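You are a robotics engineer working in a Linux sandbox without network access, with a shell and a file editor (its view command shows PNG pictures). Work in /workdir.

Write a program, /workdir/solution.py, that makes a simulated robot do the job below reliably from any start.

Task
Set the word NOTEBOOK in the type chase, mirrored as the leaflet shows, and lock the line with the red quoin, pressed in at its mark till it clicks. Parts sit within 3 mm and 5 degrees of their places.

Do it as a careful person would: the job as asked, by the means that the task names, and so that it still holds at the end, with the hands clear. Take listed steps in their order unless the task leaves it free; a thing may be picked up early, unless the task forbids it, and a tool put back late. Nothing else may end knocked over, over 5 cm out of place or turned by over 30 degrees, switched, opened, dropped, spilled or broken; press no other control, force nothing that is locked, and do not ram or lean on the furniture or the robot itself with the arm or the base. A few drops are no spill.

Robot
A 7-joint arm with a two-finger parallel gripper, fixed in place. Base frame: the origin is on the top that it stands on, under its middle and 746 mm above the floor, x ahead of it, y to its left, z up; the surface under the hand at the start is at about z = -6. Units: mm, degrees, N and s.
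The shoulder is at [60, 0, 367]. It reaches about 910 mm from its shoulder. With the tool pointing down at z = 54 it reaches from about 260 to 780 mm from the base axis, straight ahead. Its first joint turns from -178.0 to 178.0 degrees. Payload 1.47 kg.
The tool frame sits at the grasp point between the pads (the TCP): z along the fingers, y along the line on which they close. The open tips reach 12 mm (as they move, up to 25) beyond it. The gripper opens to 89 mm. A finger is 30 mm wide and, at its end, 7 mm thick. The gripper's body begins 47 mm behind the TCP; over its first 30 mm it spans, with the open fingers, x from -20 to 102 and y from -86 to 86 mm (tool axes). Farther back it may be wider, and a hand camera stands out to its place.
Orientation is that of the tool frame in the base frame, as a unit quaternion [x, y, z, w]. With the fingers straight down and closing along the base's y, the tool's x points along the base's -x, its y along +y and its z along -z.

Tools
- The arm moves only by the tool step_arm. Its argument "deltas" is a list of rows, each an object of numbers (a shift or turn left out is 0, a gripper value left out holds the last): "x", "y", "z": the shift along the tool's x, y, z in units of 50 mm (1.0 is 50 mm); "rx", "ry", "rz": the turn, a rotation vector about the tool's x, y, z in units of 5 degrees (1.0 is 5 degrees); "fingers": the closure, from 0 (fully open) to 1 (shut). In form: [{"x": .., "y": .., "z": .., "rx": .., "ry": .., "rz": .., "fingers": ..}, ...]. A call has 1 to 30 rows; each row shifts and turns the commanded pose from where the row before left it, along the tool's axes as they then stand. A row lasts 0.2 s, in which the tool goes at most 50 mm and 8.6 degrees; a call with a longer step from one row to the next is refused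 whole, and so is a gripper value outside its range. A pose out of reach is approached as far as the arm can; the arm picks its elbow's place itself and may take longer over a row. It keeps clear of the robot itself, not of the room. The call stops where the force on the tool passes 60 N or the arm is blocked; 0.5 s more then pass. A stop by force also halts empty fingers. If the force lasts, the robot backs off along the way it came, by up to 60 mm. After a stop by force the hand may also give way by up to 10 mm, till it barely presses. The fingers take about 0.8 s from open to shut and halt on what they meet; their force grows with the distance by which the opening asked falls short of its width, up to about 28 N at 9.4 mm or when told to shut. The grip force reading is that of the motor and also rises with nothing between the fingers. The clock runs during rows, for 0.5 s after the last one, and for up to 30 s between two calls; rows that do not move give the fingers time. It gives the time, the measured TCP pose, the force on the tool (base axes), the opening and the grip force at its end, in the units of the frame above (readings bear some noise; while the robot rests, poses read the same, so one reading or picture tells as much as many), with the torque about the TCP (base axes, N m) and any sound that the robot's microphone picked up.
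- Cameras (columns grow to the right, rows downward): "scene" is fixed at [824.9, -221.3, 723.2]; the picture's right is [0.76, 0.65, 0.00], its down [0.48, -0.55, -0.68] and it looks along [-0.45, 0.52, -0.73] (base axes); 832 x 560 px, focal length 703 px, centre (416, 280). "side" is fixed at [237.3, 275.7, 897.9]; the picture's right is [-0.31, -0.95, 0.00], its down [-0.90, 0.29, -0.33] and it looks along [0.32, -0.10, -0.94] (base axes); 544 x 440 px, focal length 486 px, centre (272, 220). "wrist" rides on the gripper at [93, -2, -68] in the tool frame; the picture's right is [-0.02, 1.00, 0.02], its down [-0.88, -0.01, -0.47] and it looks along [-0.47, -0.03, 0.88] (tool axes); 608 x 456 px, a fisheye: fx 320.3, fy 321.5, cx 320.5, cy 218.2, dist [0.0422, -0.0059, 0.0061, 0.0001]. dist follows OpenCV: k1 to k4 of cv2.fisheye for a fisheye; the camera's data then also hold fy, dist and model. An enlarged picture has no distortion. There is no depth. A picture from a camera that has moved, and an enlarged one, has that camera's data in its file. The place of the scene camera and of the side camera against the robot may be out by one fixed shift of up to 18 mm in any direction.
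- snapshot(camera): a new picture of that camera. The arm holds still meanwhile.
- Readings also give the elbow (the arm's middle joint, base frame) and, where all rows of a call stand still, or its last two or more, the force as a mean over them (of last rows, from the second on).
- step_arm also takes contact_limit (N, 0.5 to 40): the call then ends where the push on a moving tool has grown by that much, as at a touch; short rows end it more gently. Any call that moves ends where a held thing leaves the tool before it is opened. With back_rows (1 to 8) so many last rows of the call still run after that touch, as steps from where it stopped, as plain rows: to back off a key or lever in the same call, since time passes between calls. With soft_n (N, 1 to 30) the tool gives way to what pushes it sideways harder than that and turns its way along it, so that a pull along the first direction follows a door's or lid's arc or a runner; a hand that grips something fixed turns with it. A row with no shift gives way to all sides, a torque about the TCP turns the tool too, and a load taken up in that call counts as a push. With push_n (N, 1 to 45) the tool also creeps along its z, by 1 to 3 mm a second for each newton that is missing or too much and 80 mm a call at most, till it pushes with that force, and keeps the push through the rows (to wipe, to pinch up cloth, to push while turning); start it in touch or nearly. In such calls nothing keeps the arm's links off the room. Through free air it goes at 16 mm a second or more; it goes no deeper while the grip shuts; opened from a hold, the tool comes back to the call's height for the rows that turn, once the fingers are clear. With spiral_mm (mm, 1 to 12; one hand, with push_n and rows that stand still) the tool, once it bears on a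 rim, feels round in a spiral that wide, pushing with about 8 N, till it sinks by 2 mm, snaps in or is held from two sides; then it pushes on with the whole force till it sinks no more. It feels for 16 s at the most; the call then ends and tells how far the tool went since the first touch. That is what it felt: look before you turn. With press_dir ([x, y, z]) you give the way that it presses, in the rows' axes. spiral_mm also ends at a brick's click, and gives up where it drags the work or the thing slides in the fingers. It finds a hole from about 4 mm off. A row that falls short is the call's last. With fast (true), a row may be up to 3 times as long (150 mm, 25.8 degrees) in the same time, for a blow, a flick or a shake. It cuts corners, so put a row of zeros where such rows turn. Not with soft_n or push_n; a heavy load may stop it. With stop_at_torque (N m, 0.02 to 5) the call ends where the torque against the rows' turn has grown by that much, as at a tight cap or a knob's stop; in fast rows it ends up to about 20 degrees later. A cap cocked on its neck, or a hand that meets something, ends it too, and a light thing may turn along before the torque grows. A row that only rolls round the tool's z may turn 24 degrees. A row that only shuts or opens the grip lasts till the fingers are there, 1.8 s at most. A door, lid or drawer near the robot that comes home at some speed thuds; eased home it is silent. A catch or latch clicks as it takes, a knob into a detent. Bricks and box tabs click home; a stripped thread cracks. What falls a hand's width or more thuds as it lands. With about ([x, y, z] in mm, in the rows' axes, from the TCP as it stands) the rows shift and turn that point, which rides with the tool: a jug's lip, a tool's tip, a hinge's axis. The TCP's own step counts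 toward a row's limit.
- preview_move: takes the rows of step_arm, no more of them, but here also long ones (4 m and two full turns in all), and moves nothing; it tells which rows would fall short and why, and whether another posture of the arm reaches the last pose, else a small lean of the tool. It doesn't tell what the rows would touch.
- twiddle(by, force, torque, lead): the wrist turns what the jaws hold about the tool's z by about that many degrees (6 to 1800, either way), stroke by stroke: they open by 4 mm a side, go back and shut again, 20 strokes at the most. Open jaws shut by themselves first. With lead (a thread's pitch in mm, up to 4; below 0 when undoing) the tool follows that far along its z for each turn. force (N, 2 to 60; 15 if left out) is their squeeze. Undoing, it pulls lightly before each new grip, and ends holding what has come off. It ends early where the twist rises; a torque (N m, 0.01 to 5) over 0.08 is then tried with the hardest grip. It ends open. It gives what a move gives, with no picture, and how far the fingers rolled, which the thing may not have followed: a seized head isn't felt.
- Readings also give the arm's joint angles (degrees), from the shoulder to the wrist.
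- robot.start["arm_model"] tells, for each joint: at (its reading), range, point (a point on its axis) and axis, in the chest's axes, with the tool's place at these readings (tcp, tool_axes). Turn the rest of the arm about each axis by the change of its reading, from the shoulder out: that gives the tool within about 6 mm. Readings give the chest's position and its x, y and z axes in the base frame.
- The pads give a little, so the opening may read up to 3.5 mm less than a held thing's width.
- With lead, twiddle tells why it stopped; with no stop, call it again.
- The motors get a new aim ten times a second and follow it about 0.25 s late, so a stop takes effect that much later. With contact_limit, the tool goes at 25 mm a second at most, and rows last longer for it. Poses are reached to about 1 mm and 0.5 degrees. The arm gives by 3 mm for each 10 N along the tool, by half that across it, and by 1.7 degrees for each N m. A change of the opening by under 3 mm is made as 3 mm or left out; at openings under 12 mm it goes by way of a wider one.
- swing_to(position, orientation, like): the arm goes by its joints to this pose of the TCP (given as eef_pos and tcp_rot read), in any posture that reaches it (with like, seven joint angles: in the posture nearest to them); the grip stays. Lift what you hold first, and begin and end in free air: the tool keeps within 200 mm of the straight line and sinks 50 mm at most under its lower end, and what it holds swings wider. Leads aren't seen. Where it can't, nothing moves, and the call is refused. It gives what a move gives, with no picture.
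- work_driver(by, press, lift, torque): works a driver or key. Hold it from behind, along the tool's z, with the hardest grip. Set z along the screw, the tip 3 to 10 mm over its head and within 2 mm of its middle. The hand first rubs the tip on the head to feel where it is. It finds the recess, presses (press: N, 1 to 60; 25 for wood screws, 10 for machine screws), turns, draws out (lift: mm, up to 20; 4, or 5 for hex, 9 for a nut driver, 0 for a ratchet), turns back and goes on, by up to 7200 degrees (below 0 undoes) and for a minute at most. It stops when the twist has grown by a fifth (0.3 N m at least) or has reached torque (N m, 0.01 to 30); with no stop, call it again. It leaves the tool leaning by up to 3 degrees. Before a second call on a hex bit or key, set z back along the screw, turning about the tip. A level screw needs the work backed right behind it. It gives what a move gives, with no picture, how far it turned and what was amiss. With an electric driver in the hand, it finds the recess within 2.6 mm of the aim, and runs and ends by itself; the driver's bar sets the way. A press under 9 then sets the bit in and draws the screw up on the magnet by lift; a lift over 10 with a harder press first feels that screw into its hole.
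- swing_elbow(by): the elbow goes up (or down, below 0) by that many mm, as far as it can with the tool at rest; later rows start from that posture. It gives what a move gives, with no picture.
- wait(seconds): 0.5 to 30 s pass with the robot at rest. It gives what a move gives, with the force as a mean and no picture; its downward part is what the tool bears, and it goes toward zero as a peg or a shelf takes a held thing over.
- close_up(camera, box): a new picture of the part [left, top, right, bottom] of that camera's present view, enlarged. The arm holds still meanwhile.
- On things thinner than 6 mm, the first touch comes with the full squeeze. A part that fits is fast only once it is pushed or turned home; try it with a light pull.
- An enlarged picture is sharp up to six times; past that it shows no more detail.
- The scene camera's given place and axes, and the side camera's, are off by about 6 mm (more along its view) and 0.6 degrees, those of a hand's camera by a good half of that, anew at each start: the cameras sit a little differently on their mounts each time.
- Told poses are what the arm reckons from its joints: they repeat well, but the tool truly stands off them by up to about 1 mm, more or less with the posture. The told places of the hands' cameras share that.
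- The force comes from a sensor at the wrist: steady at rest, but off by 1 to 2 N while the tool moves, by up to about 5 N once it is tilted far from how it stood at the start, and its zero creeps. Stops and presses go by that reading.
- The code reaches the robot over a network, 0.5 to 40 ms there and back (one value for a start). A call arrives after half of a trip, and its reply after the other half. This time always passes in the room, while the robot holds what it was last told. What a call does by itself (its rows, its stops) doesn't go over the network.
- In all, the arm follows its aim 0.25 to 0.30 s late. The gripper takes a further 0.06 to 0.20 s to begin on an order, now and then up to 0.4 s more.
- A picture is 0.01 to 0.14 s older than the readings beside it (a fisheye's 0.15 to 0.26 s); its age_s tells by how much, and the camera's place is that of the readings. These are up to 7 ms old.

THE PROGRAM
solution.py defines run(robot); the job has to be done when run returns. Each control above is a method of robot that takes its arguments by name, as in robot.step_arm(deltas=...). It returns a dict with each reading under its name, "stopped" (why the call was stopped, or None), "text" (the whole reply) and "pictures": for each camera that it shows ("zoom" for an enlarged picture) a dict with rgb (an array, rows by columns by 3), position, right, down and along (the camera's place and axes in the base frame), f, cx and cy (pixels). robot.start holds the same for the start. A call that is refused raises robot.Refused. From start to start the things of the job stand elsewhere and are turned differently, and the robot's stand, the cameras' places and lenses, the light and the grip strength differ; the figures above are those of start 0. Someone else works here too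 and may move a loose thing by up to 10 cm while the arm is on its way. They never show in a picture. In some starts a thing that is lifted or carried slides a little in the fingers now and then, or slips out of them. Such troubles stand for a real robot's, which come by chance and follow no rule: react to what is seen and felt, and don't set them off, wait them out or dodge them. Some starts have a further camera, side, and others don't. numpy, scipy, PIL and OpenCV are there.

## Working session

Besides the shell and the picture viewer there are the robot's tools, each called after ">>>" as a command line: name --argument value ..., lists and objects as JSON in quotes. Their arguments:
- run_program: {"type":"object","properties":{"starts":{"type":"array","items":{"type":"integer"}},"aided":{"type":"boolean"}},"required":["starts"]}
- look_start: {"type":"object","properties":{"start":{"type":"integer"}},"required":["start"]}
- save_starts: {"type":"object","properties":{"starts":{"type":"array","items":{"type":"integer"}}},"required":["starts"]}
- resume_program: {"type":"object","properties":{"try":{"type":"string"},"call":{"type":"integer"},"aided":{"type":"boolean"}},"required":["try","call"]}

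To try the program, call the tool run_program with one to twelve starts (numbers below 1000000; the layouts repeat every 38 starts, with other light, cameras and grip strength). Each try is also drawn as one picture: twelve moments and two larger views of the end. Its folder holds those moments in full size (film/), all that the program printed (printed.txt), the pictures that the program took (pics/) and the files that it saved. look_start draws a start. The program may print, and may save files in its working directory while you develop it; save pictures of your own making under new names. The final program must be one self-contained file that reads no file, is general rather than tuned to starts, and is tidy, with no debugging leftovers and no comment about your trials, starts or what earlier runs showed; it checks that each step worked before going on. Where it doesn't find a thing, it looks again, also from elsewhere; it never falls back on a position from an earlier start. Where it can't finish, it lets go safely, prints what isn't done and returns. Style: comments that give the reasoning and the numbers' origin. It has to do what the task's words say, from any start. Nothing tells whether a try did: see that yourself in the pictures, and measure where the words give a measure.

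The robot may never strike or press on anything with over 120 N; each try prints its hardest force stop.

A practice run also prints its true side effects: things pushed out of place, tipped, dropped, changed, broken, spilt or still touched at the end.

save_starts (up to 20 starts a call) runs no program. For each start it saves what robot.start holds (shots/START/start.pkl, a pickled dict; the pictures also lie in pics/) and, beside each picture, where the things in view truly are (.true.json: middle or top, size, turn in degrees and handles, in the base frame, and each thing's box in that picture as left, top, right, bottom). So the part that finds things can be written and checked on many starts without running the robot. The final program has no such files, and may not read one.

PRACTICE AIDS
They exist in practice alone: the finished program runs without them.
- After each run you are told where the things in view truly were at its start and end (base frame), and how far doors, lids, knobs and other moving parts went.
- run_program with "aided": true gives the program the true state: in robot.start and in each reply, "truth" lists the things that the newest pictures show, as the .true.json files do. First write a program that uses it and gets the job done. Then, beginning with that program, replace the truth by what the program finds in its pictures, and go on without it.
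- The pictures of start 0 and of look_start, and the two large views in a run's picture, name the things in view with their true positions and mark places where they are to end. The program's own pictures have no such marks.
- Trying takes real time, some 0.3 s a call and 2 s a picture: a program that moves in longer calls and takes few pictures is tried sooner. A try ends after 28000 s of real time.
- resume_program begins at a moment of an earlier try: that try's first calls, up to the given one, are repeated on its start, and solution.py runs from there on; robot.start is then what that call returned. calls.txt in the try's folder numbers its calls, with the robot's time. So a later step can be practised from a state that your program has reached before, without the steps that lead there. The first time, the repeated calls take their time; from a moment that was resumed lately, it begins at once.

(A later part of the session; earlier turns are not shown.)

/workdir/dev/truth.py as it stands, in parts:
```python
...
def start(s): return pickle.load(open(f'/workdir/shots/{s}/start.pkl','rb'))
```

View /workdir/dev/m12.jpg

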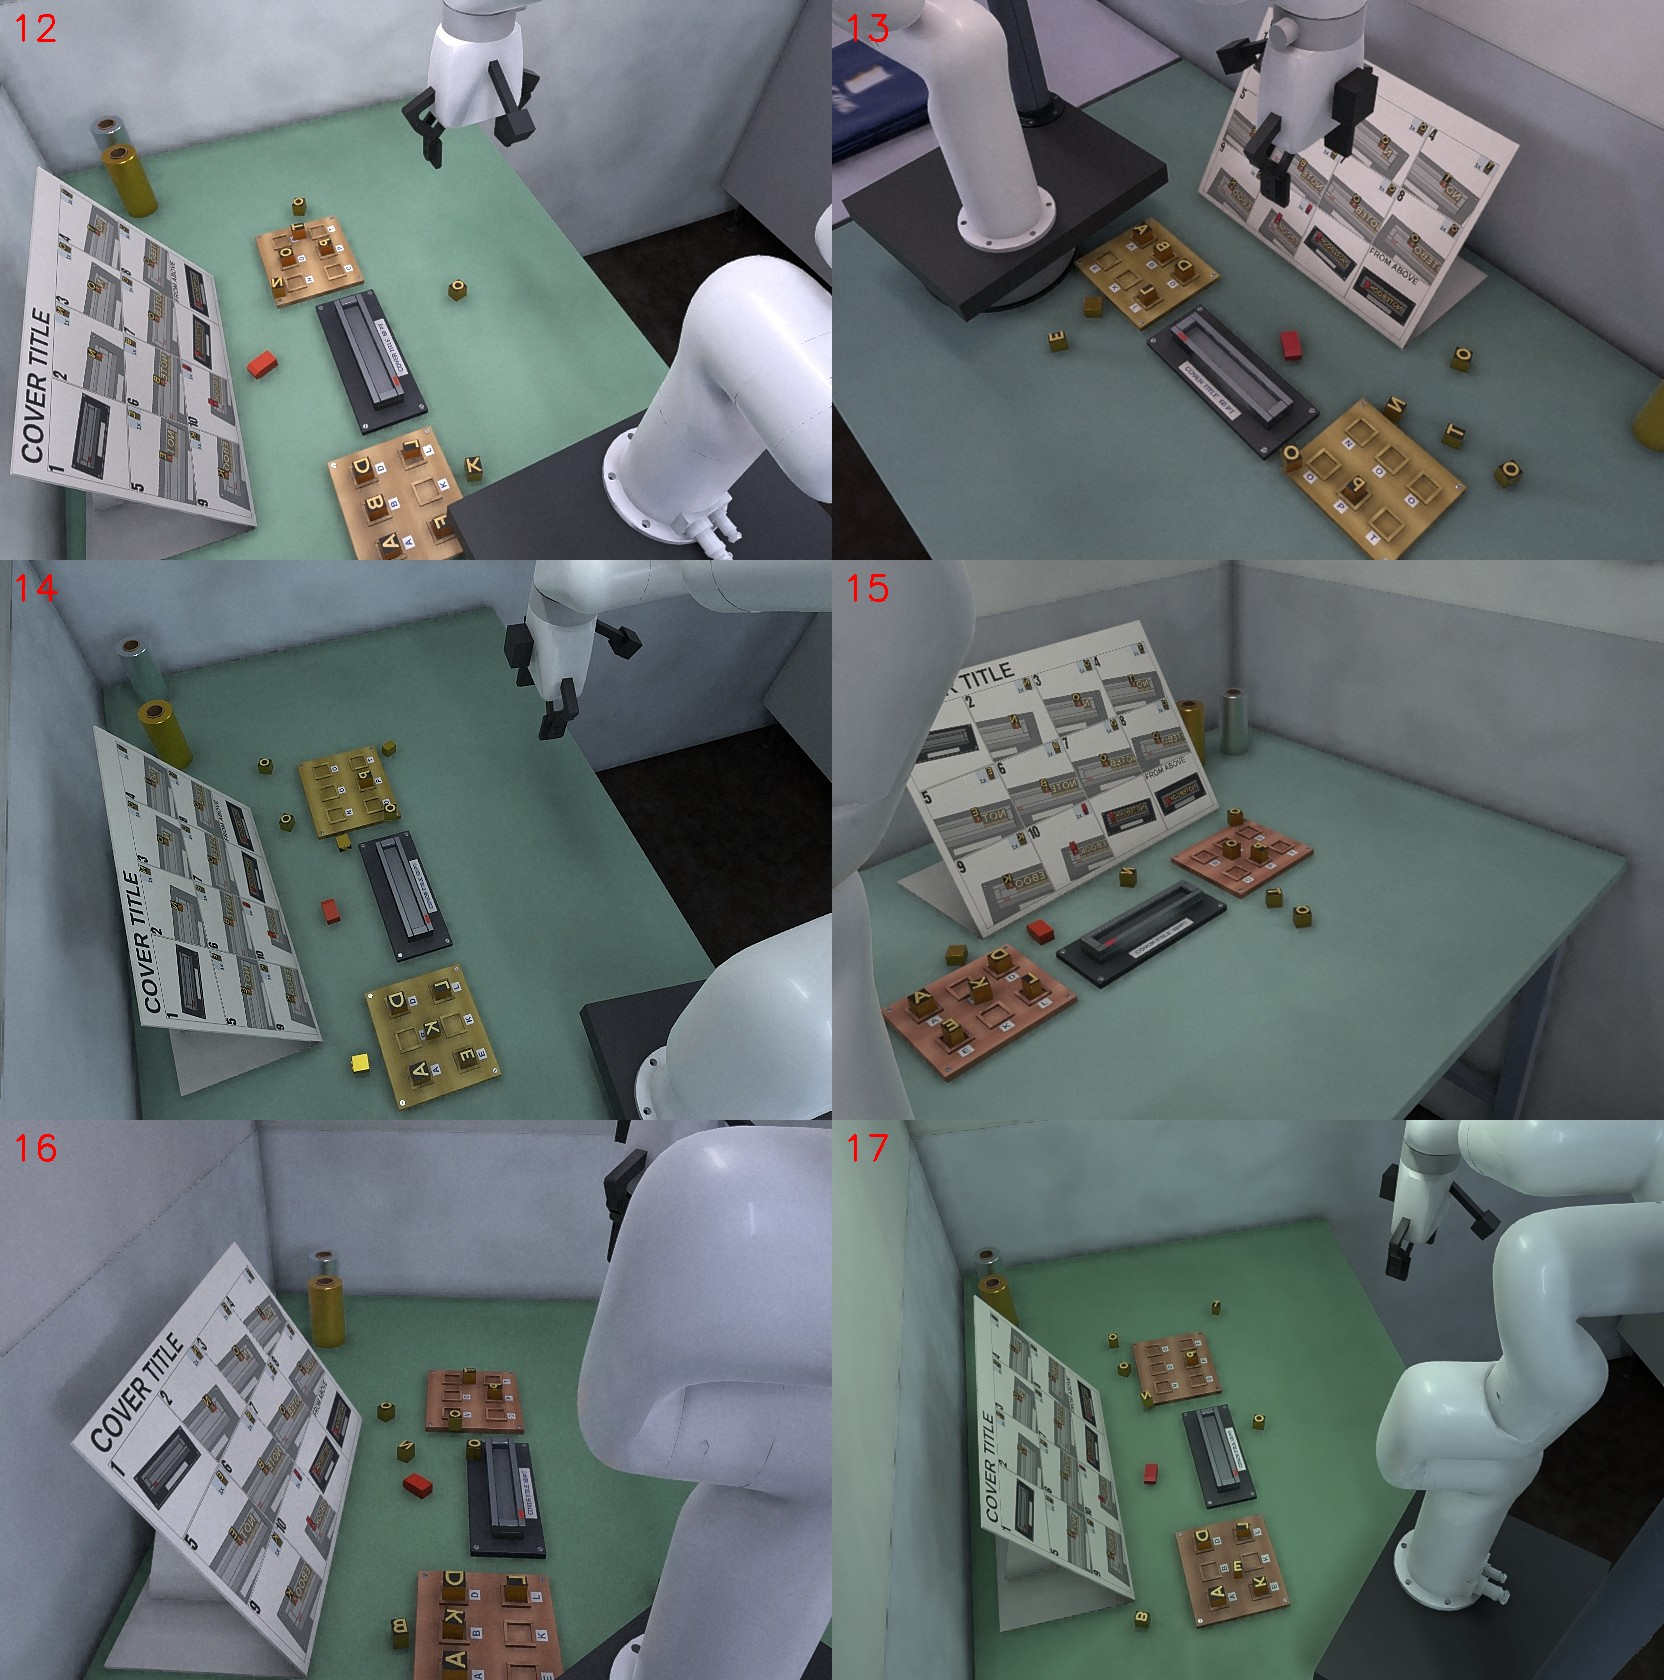

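```bash
cd /workdir && cat > solution.py <<'E'
import pickle, numpy as np
def run(robot):
    print(robot.start.get('truth'))
    print([m for m in dir(robot) if not m.startswith('_')])
    for cam,box in [('scene',[430,40,770,365]),('scene',[460,60,620,180]),('scene',[600,100,760,230]),('scene',[430,150,600,270]),('scene',[530,230,690,350]),('scene',[325,280,510,435]),('scene',[410,245,530,360]),('wrist',[300,120,520,330])]:
        r=robot.close_up(camera=cam,box=box)
        print(r['text'])
        p=r['pictures']['zoom']; print({k:(v if k!='rgb' else v.shape) for k,v in p.items()}, list(r))
E
```

```text
(no output)
```

>>> run_program --starts '[0]' --aided true

```text
start 0: the program ran to its end; ended at 0 s after 8 calls; force stops 0; side effects: none; picture: runs/003_start0/film.png
truly, at the start (base frame, mm): letter n type middle [479.0, 286.0, 6.0], turned 69.0 degrees; letter o type middle [545.0, 275.0, 6.0], turned 60.0 degrees; letter t type middle [716.0, 198.0, 16.0], turned -84.0 degrees; letter e type middle [203.0, 208.0, 16.0], turned -5.0 degrees; letter b type middle [283.0, 337.0, 6.0], turned 158.0 degrees; letter o type middle [669.0, 330.0, 6.0], turned 16.0 degrees; letter o type middle [552.0, 213.0, 17.0], turned -168.0 degrees; letter k type middle [229.0, 168.0, 16.0], turned -106.0 degrees; locking quoin middle [393.0, 320.0, 3.0], turned -171.0 degrees; letter l type middle [298.0, 199.0, 15.0], turned -5.0 degrees; letter d type middle [304.0, 262.0, 16.0], turned -5.0 degrees; letter a type middle [209.0, 271.0, 15.0], turned -5.0 degrees; letter p type middle [679.0, 163.0, 16.0], turned -5.0 degrees; leaflet middle [506.0, 480.0, 119.0], turned -5.0 degrees
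truly, at the end (base frame, mm): letter n type middle [479.0, 286.0, 6.0], turned 69.0 degrees; letter o type middle [545.0, 275.0, 6.0], turned 60.0 degrees; letter t type middle [716.0, 198.0, 16.0], turned -84.0 degrees; letter e type middle [203.0, 208.0, 16.0], turned -5.0 degrees; letter b type middle [283.0, 337.0, 6.0], turned 158.0 degrees; letter o type middle [669.0, 330.0, 6.0], turned 16.0 degrees; letter o type middle [552.0, 213.0, 17.0], turned -168.0 degrees; letter k type middle [229.0, 168.0, 16.0], turned -106.0 degrees; locking quoin middle [393.0, 320.0, 3.0], turned -171.0 degrees; letter l type middle [298.0, 199.0, 15.0], turned -5.0 degrees; letter d type middle [304.0, 262.0, 16.0], turned -5.0 degrees; letter a type middle [209.0, 271.0, 15.0], turned -5.0 degrees; letter p type middle [679.0, 163.0, 16.0], turned -5.0 degrees; leaflet middle [506.0, 480.0, 119.0], turned -5.0 degrees
79.5, 'cx': -162.7, 'cy': 1026.7, 'age_s': 0.058, 'rgb': (560, 832, 3)} ['stopped', 'text', '4.67 times; it has an f, cx and cy of its own', 'truth', 'pictures']
4.31 times; it has an f, cx and cy of its own
{'position': array([ 824.9, -221.3,  723.2]), 'right': array([0.756 , 0.6546, 0.    ]), 'down': array([ 0.4779, -0.552 , -0.6833]), 'along': array([-0.4473,  0.5166, -0.7302]), 'f': 3027.3, 'cx': -721.2, 'cy': 775.4, 'age_s': 0.068, 'rgb': (560, 832, 3)} ['stopped', 'text', '4.31 times; it has an f, cx and cy of its own', 'truth', 'pictures']
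4.67 times; it has an f, cx and cy of its own
{'position': array([ 824.9, -221.3,  723.2]), 'right': array([0.756 , 0.6546, 0.    ]), 'down': array([ 0.4779, -0.552 , -0.6833]), 'along': array([-0.4473,  0.5166, -0.7302]), 'f': 3279.5, 'cx': -46.0, 'cy': 606.7, 'age_s': 0.088, 'rgb': (560, 832, 3)} ['stopped', 'text', '4.67 times; it has an f, cx and cy of its own', 'truth', 'pictures']
4.67 times; it has an f, cx and cy of its own
{'position': array([ 824.9, -221.3,  723.2]), 'right': array([0.756 , 0.6546, 0.    ]), 'down': array([ 0.4779, -0.552 , -0.6833]), 'along': array([-0.4473,  0.5166, -0.7302]), 'f': 3279.5, 'cx': -489.3, 'cy': 233.3, 'age_s': 0.108, 'rgb': (560, 832, 3)} ['stopped', 'text', '4.67 times; it has an f, cx and cy of its own', 'truth', 'pictures']
3.61 times; it has an f, cx and cy of its own
{'position': array([ 824.9, -221.3,  723.2]), 'right': array([0.756 , 0.6546, 0.    ]), 'down': array([ 0.4779, -0.552 , -0.6833]), 'along': array([-0.4473,  0.5166, -0.7302]), 'f': 2539.0, 'cx': 410.6, 'cy': 0.0, 'age_s': 0.108, 'rgb': (560, 832, 3)} ['stopped', 'text', '3.61 times; it has an f, cx and cy of its own', 'truth', 'pictures']
4.87 times; it has an f, cx and cy of its own
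{'position': array([ 824.9, -221.3,  723.2]), 'right': array([0.756 , 0.6546, 0.    ]), 'down': array([ 0.4779, -0.552 , -0.6833]), 'along': array([-0.4473,  0.5166, -0.7302]), 'f': 3422.1, 'cx': 153.0, 'cy': 170.4, 'age_s': 0.062, 'rgb': (560, 832, 3)} ['stopped', 'text', '4.87 times; it has an f, cx and cy of its own', 'truth', 'pictures']
2.37 times; it has an f, cx and cy of its own
{'position': array([277.3, 124. , 322.7]), 'right': array([ 0.0251,  0.9994, -0.0234]), 'down': array([ 0.884 , -0.0113,  0.4674]), 'along': array([ 0.4668, -0.0323, -0.8838]), 'f': 759.0, 'cx': 50.4, 'cy': 283.5, 'age_s': 0.229, 'rgb': (608, 608, 3)} ['stopped', 'text', '2.37 times; it has an f, cx and cy of its own', 'truth', 'pictures']
```

```bash
cd /workdir && ls runs/003_start0 runs/003_start0/*/ && head -c 5000 runs/003_start0/printed.txt | tail -c 2500; cat runs/003_start0/calls.txt
```

```text
runs/003_start0:
calls.txt
film
film.png
pics
printed.txt
solution.py

runs/003_start0/film/:
00_0s.png
01_0s.png
02_0s.png
03_0s.png
04_0s.png
05_0s.png
06_0s.png
07_0s.png
08_0s.png
09_0s.png
10_0s.png
11_0s.png

runs/003_start0/pics/:
000_scene.json
000_scene.png
000_side.json
000_side.png
000_wrist.json
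000_wrist.png
001_zoom.json
001_zoom.png
002_zoom.json
002_zoom.png
003_zoom.json
003_zoom.png
004_zoom.json
004_zoom.png
005_zoom.json
005_zoom.png
006_zoom.json
006_zoom.png
007_zoom.json
007_zoom.png
008_zoom.json
008_zoom.png
([ 0.4779, -0.552 , -0.6833]), 'along': array([-0.4473,  0.5166, -0.7302]), 'f': 3279.5, 'cx': -162.7, 'cy': 1026.7, 'age_s': 0.058, 'rgb': (560, 832, 3)} ['stopped', 'text', '4.67 times; it has an f, cx and cy of its own', 'truth', 'pictures']
4.31 times; it has an f, cx and cy of its own
{'position': array([ 824.9, -221.3,  723.2]), 'right': array([0.756 , 0.6546, 0.    ]), 'down': array([ 0.4779, -0.552 , -0.6833]), 'along': array([-0.4473,  0.5166, -0.7302]), 'f': 3027.3, 'cx': -721.2, 'cy': 775.4, 'age_s': 0.068, 'rgb': (560, 832, 3)} ['stopped', 'text', '4.31 times; it has an f, cx and cy of its own', 'truth', 'pictures']
4.67 times; it has an f, cx and cy of its own
{'position': array([ 824.9, -221.3,  723.2]), 'right': array([0.756 , 0.6546, 0.    ]), 'down': array([ 0.4779, -0.552 , -0.6833]), 'along': array([-0.4473,  0.5166, -0.7302]), 'f': 3279.5, 'cx': -46.0, 'cy': 606.7, 'age_s': 0.088, 'rgb': (560, 832, 3)} ['stopped', 'text', '4.67 times; it has an f, cx and cy of its own', 'truth', 'pictures']
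4.67 times; it has an f, cx and cy of its own
{'position': array([ 824.9, -221.3,  723.2]), 'right': array([0.756 , 0.6546, 0.    ]), 'down': array([ 0.4779, -0.552 , -0.6833]), 'along': array([-0.4473,  0.5166, -0.7302]), 'f': 3279.5, 'cx': -489.3, 'cy': 233.3, 'age_s': 0.108, 'rgb': (560, 832, 3)} ['stopped', 'text', '4.67 times; it has an f, cx and cy of its own', 'truth', 'pictures']
3.61 times; it has an f, cx and cy of its own
{'position': array([ 824.9, -221.3,  723.2]), 'right': array([0.756 , 0.6546, 0.    ]), 'down': array([ 0.4779, -0.552 , -0.6833]), 'along': array([-0.4473,  0.5166, -0.7302]), 'f': 2539.0, 'cx': 410.6, 'cy': 0.0, 'age_s': 0.108, 'rgb': (560, 832, 3)} ['stopped', 'text', '3.61 times; it has an f, cx and cy of its own', 'truth', 'pictures']
4.87 times; it has an f, cx and cy of its own
{'position': array([ 824.9, -221.3,  723.2]), 'right': array([0.756 , 0.6546, 0.    ]), 'down': array([ 0.4779, -0.552 , -0.6833]), 'along': array([-0.4473,  0.5166, -0.7302]), 'f': 3422.1, 'cx': 153.0, 'cy': 170.4, 'age_s': 0.062, 'rgb': (560, 832, 3)} ['stopped', 'text', '4.87 times; it has an f, cx and cy of its own', 'truth', 'pictures']
2.37 times; it has an f, cx and cy of its own
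{'position': array([277.3, 124. , 322.7]), 'right': array([ 0.0251,  0.9994, -0.0234]), 'down': array([ 0.884 , -0.0113,  0.4674]), 'along': array([ 0.4668, -0.0323, -0.8838]), 'f': 759.0, 'cx': 50.4, 'cy': 283.5, 'age_s': 0.229, 'rgb': (608, 608, 3)} ['stopp1 0.0 s close_up
2 0.1 s close_up
3 0.1 s close_up
4 0.1 s close_up
5 0.1 s close_up
6 0.1 s close_up
7 0.1 s close_up
8 0.1 s close_up
```

```bash
cd /workdir && cat > dev/mont.py <<'E'
import sys,cv2,numpy as np
# usage: mont.py out cols width files...
out,cols,w=sys.argv[1],int(sys.argv[2]),int(sys.argv[3])
ims=[cv2.imread(f) for f in sys.argv[4:]]
h=max(int(i.shape[0]*w/i.shape[1]) for i in ims)
o=[]
for i,f in zip(ims,sys.argv[4:]):
    i=cv2.resize(i,(w,int(i.shape[0]*w/i.shape[1])),interpolation=cv2.INTER_AREA if w<i.shape[1] else cv2.INTER_CUBIC); c=np.zeros((h,w,3),np.uint8); c[:i.shape[0]]=i
    cv2.putText(c,f.split('/')[-1][:-4],(4,14),0,0.45,(0,0,255),1); o.append(c)
while len(o)%cols: o.append(np.zeros((h,w,3),np.uint8))
cv2.imwrite(out,np.vstack([np.hstack(o[i:i+cols]) for i in range(0,len(o),cols)]))
E
python3 dev/mont.py dev/a.jpg 2 832 runs/003_start0/pics/00[2-7]_zoom.png
```

```text
(no output)
```

View /workdir/dev/a.jpg

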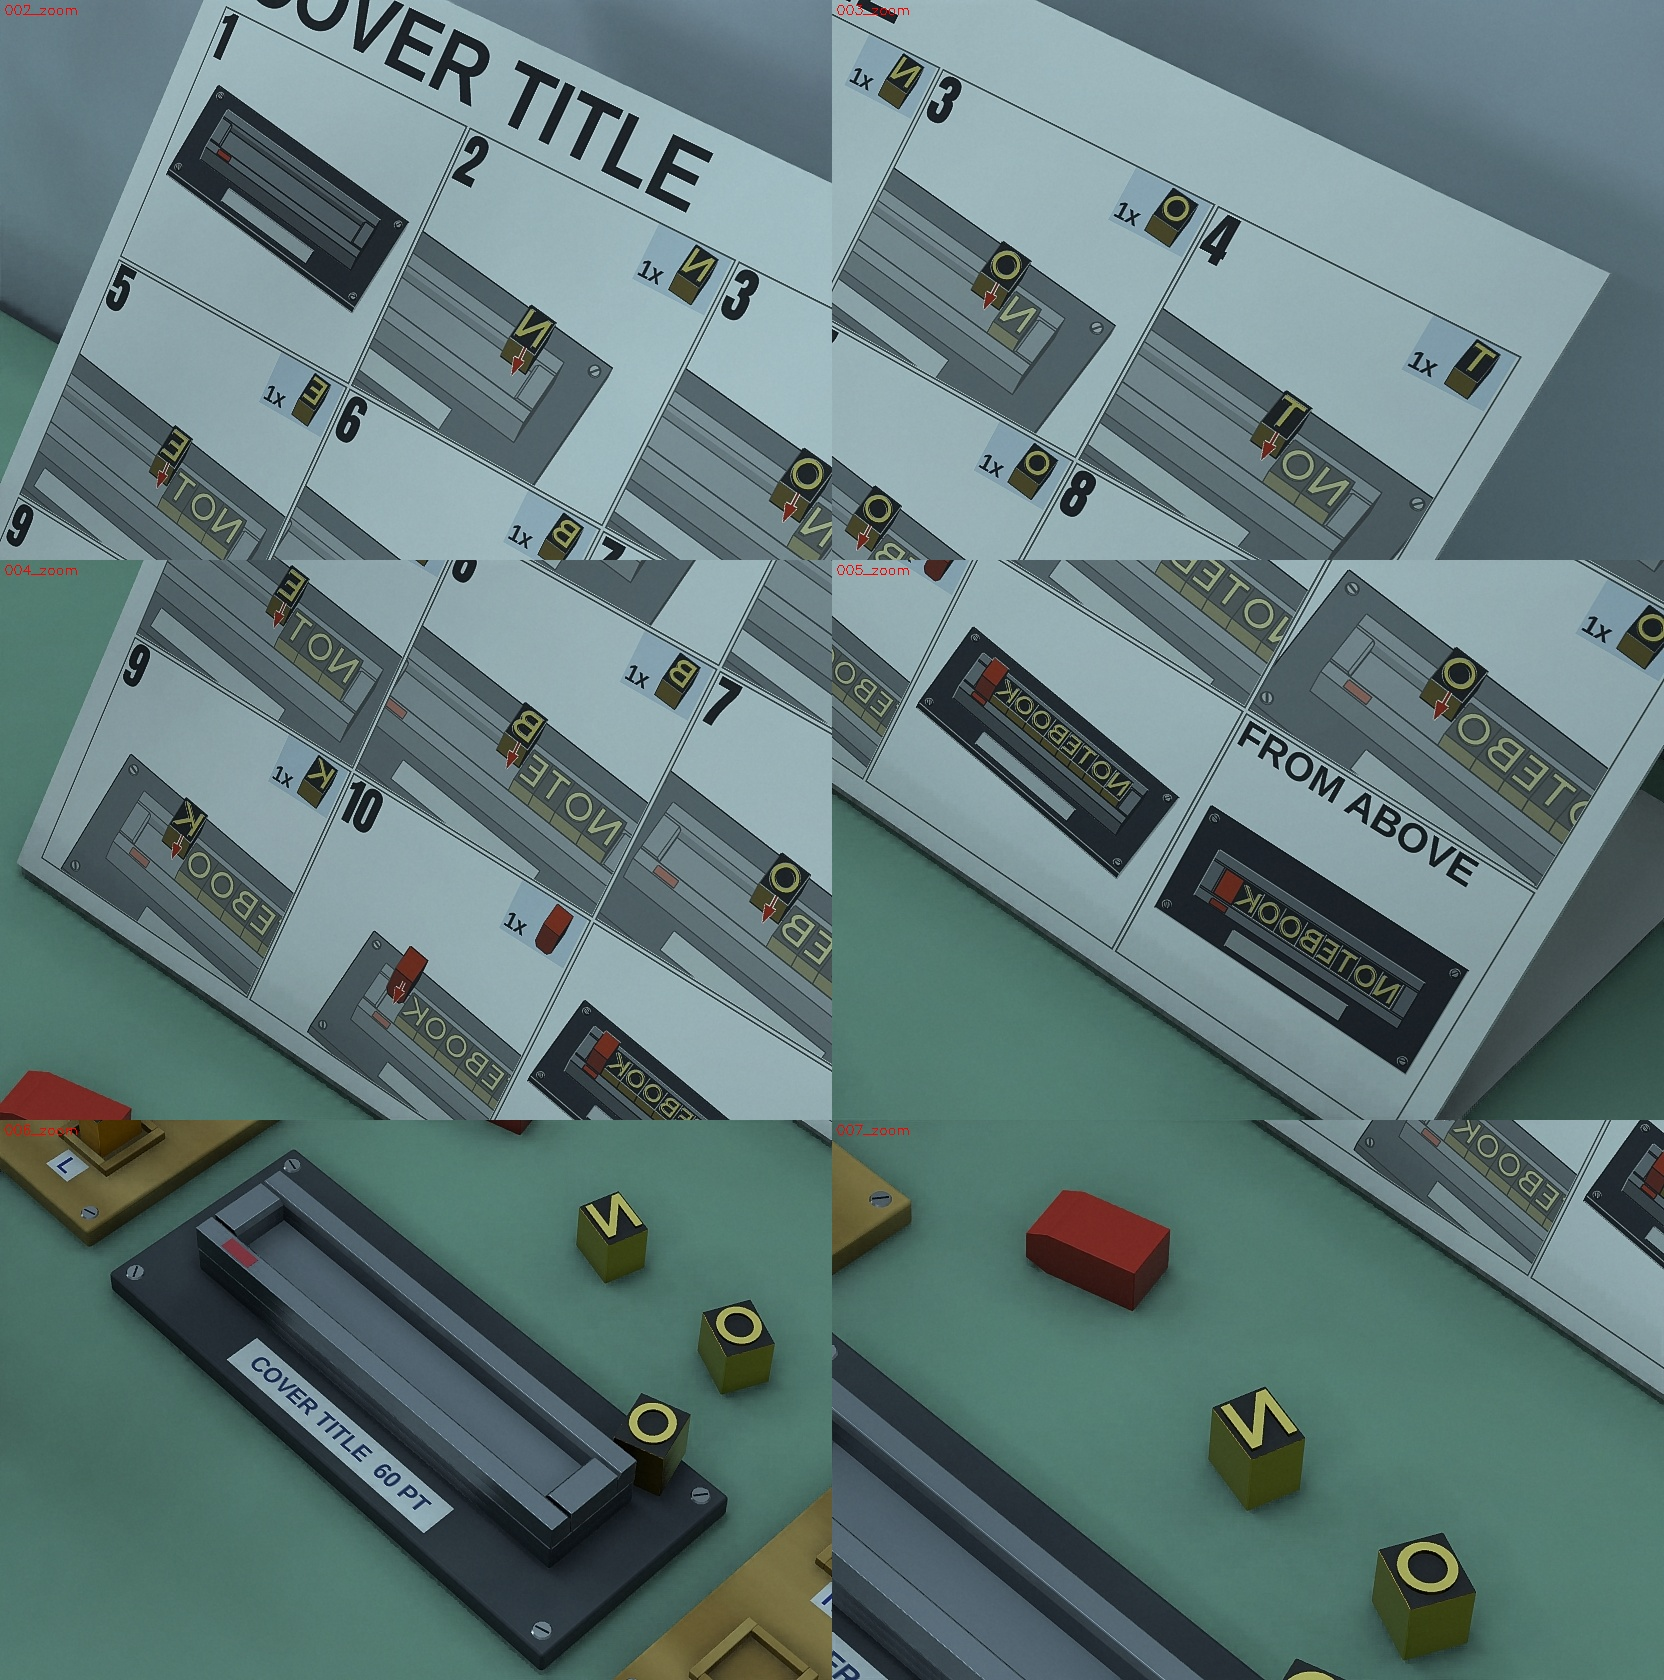

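```bash
cd /workdir && cat > dev/exlib.py <<'E'
import pickle, numpy as np, cv2
from scipy.spatial.transform import Rotation as Rot
def pose(r): return np.array(r['eef_pos'],float), Rot.from_quat(r['tcp_rot']).as_matrix()
def down(yaw, pitch=0, roll=0):
    return Rot.from_euler('z',yaw,degrees=True).as_matrix()@np.diag([-1.,1,-1])@Rot.from_euler('y',pitch,degrees=True).as_matrix()@Rot.from_euler('x',roll,degrees=True).as_matrix()
def rows(p0,R0,p1,R1,step=40,ang=8):
    rv=Rot.from_matrix(R0.T@R1).as_rotvec()
    n=max(1,int(np.ceil(max(np.linalg.norm(p1-p0)/step,np.degrees(np.linalg.norm(rv))/ang))))
    out=[];R=R0
    for i in range(n):
        d=R.T@(p1-p0)/n/50; w=np.degrees(rv)/n/5
        out.append(dict(x=d[0],y=d[1],z=d[2],rx=w[0],ry=w[1],rz=w[2]))
        R=R@Rot.from_rotvec(rv/n).as_matrix()
    return [{k:float(v) for k,v in o.items()} for o in out]
def proj(pic,P):
    d=np.atleast_2d(P)-pic['position']; x,y,z=d@pic['right'],d@pic['down'],d@pic['along']
    if pic.get('model')=='fisheye':
        r=np.hypot(x,y); t=np.arctan2(r,z); k=pic['dist']; td=t*(1+k[0]*t**2+k[1]*t**4+k[2]*t**6+k[3]*t**8)
        return np.c_[pic['cx']+pic['f']*td*x/r,pic['cy']+pic['fy']*td*y/r]
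    return np.c_[pic['cx']+pic['f']*x/z,pic['cy']+pic['f']*y/z]
class A:
    def __init__(s,robot): s.r=robot; s.last=robot.start; s.log=[]
    def go(s,p,R,**kw):
        p=np.array(p,float); rr=rows(*pose(s.last),p,R)
        for i in range(0,len(rr),30):
            s.last=s.r.step_arm(deltas=rr[i:i+30],**kw)
        q,Q=pose(s.last); print('go',p,'err',np.round(q-p,2),np.round(np.degrees(Rot.from_matrix(Q@R.T).as_rotvec()),2),s.last['stopped'],s.last['joint angles'])
        return s.last
    def grip(s,f):
        s.last=s.r.step_arm(deltas=[{'fingers':f}]); print('grip',f,s.last['opening'],s.last['grip_force']); return s.last
    def zoom(s,cam,box):
        z=s.r.close_up(camera=cam,box=[int(b) for b in box])['pictures']['zoom']; return z
E
cat dev/exlib.py > solution.py; cat >> solution.py <<'E'
def run(robot):
    a=A(robot); sc=robot.start['pictures']['scene']
    r=a.go([560,20,330],down(0))
    print(r['text']); print(list(r), list(r['pictures']))
    R=np.array([-sc['along'], sc['right'], np.cross(-sc['along'], sc['right'])]).T
    print(R, np.linalg.det(R))
    R=np.array([sc['along'], sc['right'], np.cross(sc['along'], sc['right'])]).T
    R=Rot.from_matrix(R).as_matrix()
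    P=sc['position']+sc['along']*600
    print(robot.preview_move(deltas=rows(*pose(a.last),P,R,4000,360)))
    a.go(P,R); a.go(P,R)
    for f in (0,0.4,0.6,0.75,1):
        a.grip(f); a.zoom('scene',[316,190,516,330]); robot.snapshot(camera='wrist')
    R2=R@Rot.from_euler('z',-90,degrees=True).as_matrix()
    a.go(P,R2); a.go(P,R2)
    a.grip(0.75); a.zoom('scene',[316,190,516,330]); a.zoom('scene',[166,0,666,330])
    a.go([400,170,150],down(0))
    robot.snapshot(camera='wrist')
    a.go([450,200,120],down(85))
    robot.snapshot(camera='wrist')
    a.zoom('wrist',[120,100,520,330])
    a.zoom('wrist',[0,0,608,456])
    print(robot.preview_move(deltas=rows(*pose(a.last),np.array([850,200,20.]),down(0),4000,360)))
    print(robot.preview_move(deltas=rows(*pose(a.last),np.array([190,20,20.]),down(0),4000,360)))
    print(robot.preview_move(deltas=rows(*pose(a.last),np.array([190,20,20.]),down(180),50,10)))
E
```

```text
(no output)
```

>>> run_program --starts '[0]'

```text
start 0: the program ran to its end; ended at 21 s after 33 calls; force stops 0; side effects: none; picture: runs/004_start0/film.png
truly, at the start (base frame, mm): letter n type middle [479.0, 286.0, 6.0], turned 69.0 degrees; letter o type middle [545.0, 275.0, 6.0], turned 60.0 degrees; letter t type middle [716.0, 198.0, 16.0], turned -84.0 degrees; letter e type middle [203.0, 208.0, 16.0], turned -5.0 degrees; letter b type middle [283.0, 337.0, 6.0], turned 158.0 degrees; letter o type middle [669.0, 330.0, 6.0], turned 16.0 degrees; letter o type middle [552.0, 213.0, 17.0], turned -168.0 degrees; letter k type middle [229.0, 168.0, 16.0], turned -106.0 degrees; locking quoin middle [393.0, 320.0, 3.0], turned -171.0 degrees; letter l type middle [298.0, 199.0, 15.0], turned -5.0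 degrees; letter d type middle [304.0, 262.0, 16.0], turned -5.0 degrees; letter a type middle [209.0, 271.0, 15.0], turned -5.0 degrees; letter p type middle [679.0, 163.0, 16.0], turned -5.0 degrees; leaflet middle [506.0, 480.0, 119.0], turned -5.0 degrees
truly, at the end (base frame, mm): letter n type middle [479.0, 286.0, 6.0], turned 69.0 degrees; letter o type middle [545.0, 275.0, 6.0], turned 60.0 degrees; letter t type middle [716.0, 198.0, 16.0], turned -84.0 degrees; letter e type middle [203.0, 208.0, 16.0], turned -5.0 degrees; letter b type middle [283.0, 337.0, 6.0], turned 158.0 degrees; letter o type middle [669.0, 330.0, 6.0], turned 16.0 degrees; letter o type middle [552.0, 213.0, 17.0], turned -168.0 degrees; letter k type middle [229.0, 168.0, 16.0], turned -106.0 degrees; locking quoin middle [393.0, 320.0, 3.0], turned -171.0 degrees; letter l type middle [298.0, 199.0, 15.0], turned -5.0 degrees; letter d type middle [304.0, 262.0, 16.0], turned -5.0 degrees; letter p type middle [679.0, 163.0, 16.0], turned -5.0 degrees; letter a type middle [209.0, 271.0, 15.0], turned -5.0 degrees; leaflet middle [506.0, 480.0, 119.0], turned -5.0 degrees
angles', 'elbow', "joints allow a turn about the tool's z of", 'chest position', 'chest axes', 'pictures'] []
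[[ 0.4473      0.756      -0.47798892]
 [-0.5166      0.6546      0.5520312 ]
 [ 0.7302      0.          0.68335218]] 1.0001820553269587
{'stopped': None, 'text': 'every row is in reach', 'every row is in reach': '', 'pictures': {}}
go [556.52  88.66 285.08] err [ 0.08  0.24 -0.88] [-0.15 -0.24 -0.12] None [136.4, -15.4, -106.2, 127.1, -73.3, 65.1, -57.7]
go [556.52  88.66 285.08] err [0.28 0.04 0.52] [-0.12 -0.09 -0.  ] None [136.1, -15.3, -105.9, 127.1, -73.1, 65.0, -58.0]
grip 0 88.8 0.1
grip 0.4 52.8 0.0
grip 0.6 36.0 0.1
grip 0.75 22.0 0.1
grip 1 0.0 22.8
go [556.52  88.66 285.08] err [ 0.48 -0.46  0.62] [0.29 0.12 0.33] None [131.1, -20.8, -99.3, 127.0, -76.6, 69.3, -147.3]
go [556.52  88.66 285.08] err [-0.02  0.14  0.52] [-0.46  0.21 -0.34] None [132.9, -21.1, -100.4, 126.5, -76.6, 70.7, -147.0]
grip 0.75 22.0 0.0
go [400. 170. 150.] err [-0.9  0.5  0.4] [0.34 0.   0.  ] None [119.9, -36.8, -96.4, 143.5, -54.5, 46.7, -114.3]
go [450. 200. 120.] err [-6.2 -4.4  3.8] [  0.08  -0.08 -11.58] None [128.1, -85.1, -91.2, 130.2, -87.1, 85.8, -175.3]
{'stopped': None, 'text': 'would fall short: row 1 (row 1: joint 1 at its end (1 is at the shoulder); short by 110.0 mm and 19.0 degrees; no clear posture reaches the last pose from here)', 'would fall short': 'row 1 (row 1: joint 1 at its end (1 is at the shoulder); short by 110.0 mm and 19.0 degrees; no clear posture reaches the last pose from here)', 'pictures': {}}
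{'stopped': None, 'text': "would fall short: row 1 (row 1: the arm would meet the robot's body; short by 69.0 mm and 15.0 degrees; no clear posture reaches the last pose from here)", 'would fall short': "row 1 (row 1: the arm would meet the robot's body; short by 69.0 mm and 15.0 degrees; no clear posture reaches the last pose from here)", 'pictures': {}}
{'stopped': None, 'text': 'would fall short: row 1, 2, 3, 4, 5, 6, 7, 8, 9, 10, 11 (row 1: joint 7 at its end (1 is at the shoulder); short by 29.0 mm and 10.0 degrees; no clear posture reaches the last pose from here; it does with the tool turned by [-11.0, 11.0, 0.0] degrees about the base axes)', 'would fall short': 'row 1, 2, 3, 4, 5, 6, 7, 8, 9, 10, 11 (row 1: joint 7 at its end (1 is at the shoulder); short by 29.0 mm and 10.0 degrees; no clear posture reaches the last pose from here; it does with the tool turned by [-11.0, 11.0, 0.0] degrees about the base axes)', 'pictures': {}}
```

```bash
cd /workdir; head -c 1500 runs/004_start0/printed.txt; ls runs/004_start0/pics/*.png; python3 dev/mont.py dev/a.jpg 3 600 $(ls runs/004_start0/pics/*.png | grep -v 000_)
```

```text
go [560.  20. 330.] err [ 0.  -0.2  0.7] [0.11 0.11 0.  ] None [110.3, -44.7, -86.5, 106.2, -45.1, 81.0, -145.8]
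time_s: 2.4
eef_pos: [560.0, 19.8, 330.7]
tcp_rot: [0.0, 1.0, 0.001, -0.001]
wrist_force: [0.1, 0.3, -0.1]
moment: [-0.05, 0.02, 0.01]
opening: 88.8
grip_force: 0.1
joint angles: [110.3, -44.7, -86.5, 106.2, -45.1, 81.0, -145.8]
elbow: [180.1, -173.0, 578.0]
joints allow a turn about the tool's z of: [350.0, -40.0]
chest position: [-0.0, -0.1, 367.1]
chest axes: [[1.0, 0.0, 0.0], [0.0, 1.0, 0.0], [0.0, 0.0, 1.0]]
['stopped', 'text', 'time_s', 'eef_pos', 'tcp_rot', 'wrist_force', 'moment', 'opening', 'grip_force', 'joint angles', 'elbow', "joints allow a turn about the tool's z of", 'chest position', 'chest axes', 'pictures'] []
[[ 0.4473      0.756      -0.47798892]
 [-0.5166      0.6546      0.5520312 ]
 [ 0.7302      0.          0.68335218]] 1.0001820553269587
{'stopped': None, 'text': 'every row is in reach', 'every row is in reach': '', 'pictures': {}}
go [556.52  88.66 285.08] err [ 0.08  0.24 -0.88] [-0.15 -0.24 -0.12] None [136.4, -15.4, -106.2, 127.1, -73.3, 65.1, -57.7]
go [556.52  88.66 285.08] err [0.28 0.04 0.52] [-0.12 -0.09 -0.  ] None [136.1, -15.3, -105.9, 127.1, -73.1, 65.0, -58.0]
grip 0 88.8 0.1
grip 0.4 52.8 0.0
grip 0.6 36.0 0.1
grip 0.75 22.0 0.1
grip 1 0.0 22.8
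go [556.52  88.66 285.08] err [ 0.48 -0.46  0.62] [0.29 0.12 0.33] None [131.1, -20.8, -99.3, 127.0, -76.6, 69.3, -147.3]
go [556.52  88.66 285.08] err [-0.02  0.14  0.52] [-0.46  0.21runs/004_start0/pics/000_scene.png
runs/004_start0/pics/000_side.png
runs/004_start0/pics/000_wrist.png
runs/004_start0/pics/007_zoom.png
runs/004_start0/pics/008_wrist.png
runs/004_start0/pics/010_zoom.png
runs/004_start0/pics/011_wrist.png
runs/004_start0/pics/013_zoom.png
runs/004_start0/pics/014_wrist.png
runs/004_start0/pics/016_zoom.png
runs/004_start0/pics/017_wrist.png
runs/004_start0/pics/020_zoom.png
runs/004_start0/pics/021_wrist.png
runs/004_start0/pics/025_zoom.png
runs/004_start0/pics/026_zoom.png
runs/004_start0/pics/029_wrist.png
runs/004_start0/pics/031_wrist.png
runs/004_start0/pics/032_zoom.png
runs/004_start0/pics/033_zoom.png
```

View /workdir/dev/a.jpg

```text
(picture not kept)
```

View /workdir/runs/004_start0/film.png

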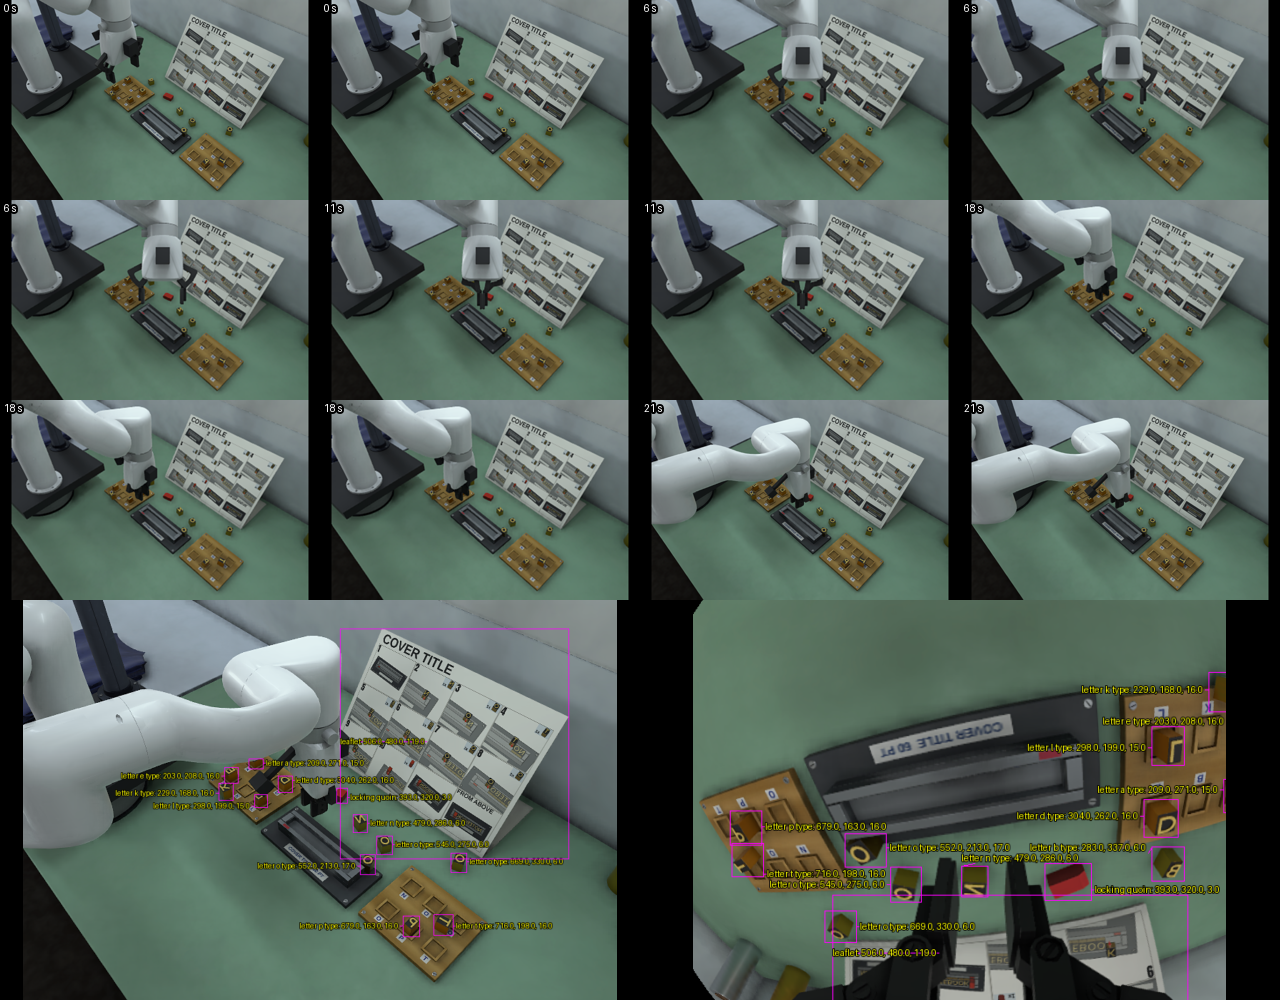

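>>> save_starts --starts '[38,39,40,41,42,44,51,76,77,78,1001,1002]'

```text
shots/38: start.pkl, pics/000_scene.true.json, pics/000_wrist.true.json, pics/000_side.true.json
shots/39: start.pkl, pics/000_scene.true.json, pics/000_wrist.true.json, pics/000_side.true.json
shots/40: start.pkl, pics/000_scene.true.json, pics/000_wrist.true.json, pics/000_side.true.json
shots/41: start.pkl, pics/000_scene.true.json, pics/000_wrist.true.json, pics/000_side.true.json
shots/42: start.pkl, pics/000_scene.true.json, pics/000_wrist.true.json, pics/000_side.true.json
shots/44: start.pkl, pics/000_scene.true.json, pics/000_wrist.true.json, pics/000_side.true.json
shots/51: start.pkl, pics/000_scene.true.json, pics/000_wrist.true.json, pics/000_side.true.json
shots/76: start.pkl, pics/000_scene.true.json, pics/000_wrist.true.json, pics/000_side.true.json
shots/77: start.pkl, pics/000_scene.true.json, pics/000_wrist.true.json, pics/000_side.true.json
shots/78: start.pkl, pics/000_scene.true.json, pics/000_wrist.true.json, pics/000_side.true.json
shots/1001: start.pkl, pics/000_scene.true.json, pics/000_wrist.true.json, pics/000_side.true.json
shots/1002: start.pkl, pics/000_scene.true.json, pics/000_wrist.true.json, pics/000_side.true.json
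```

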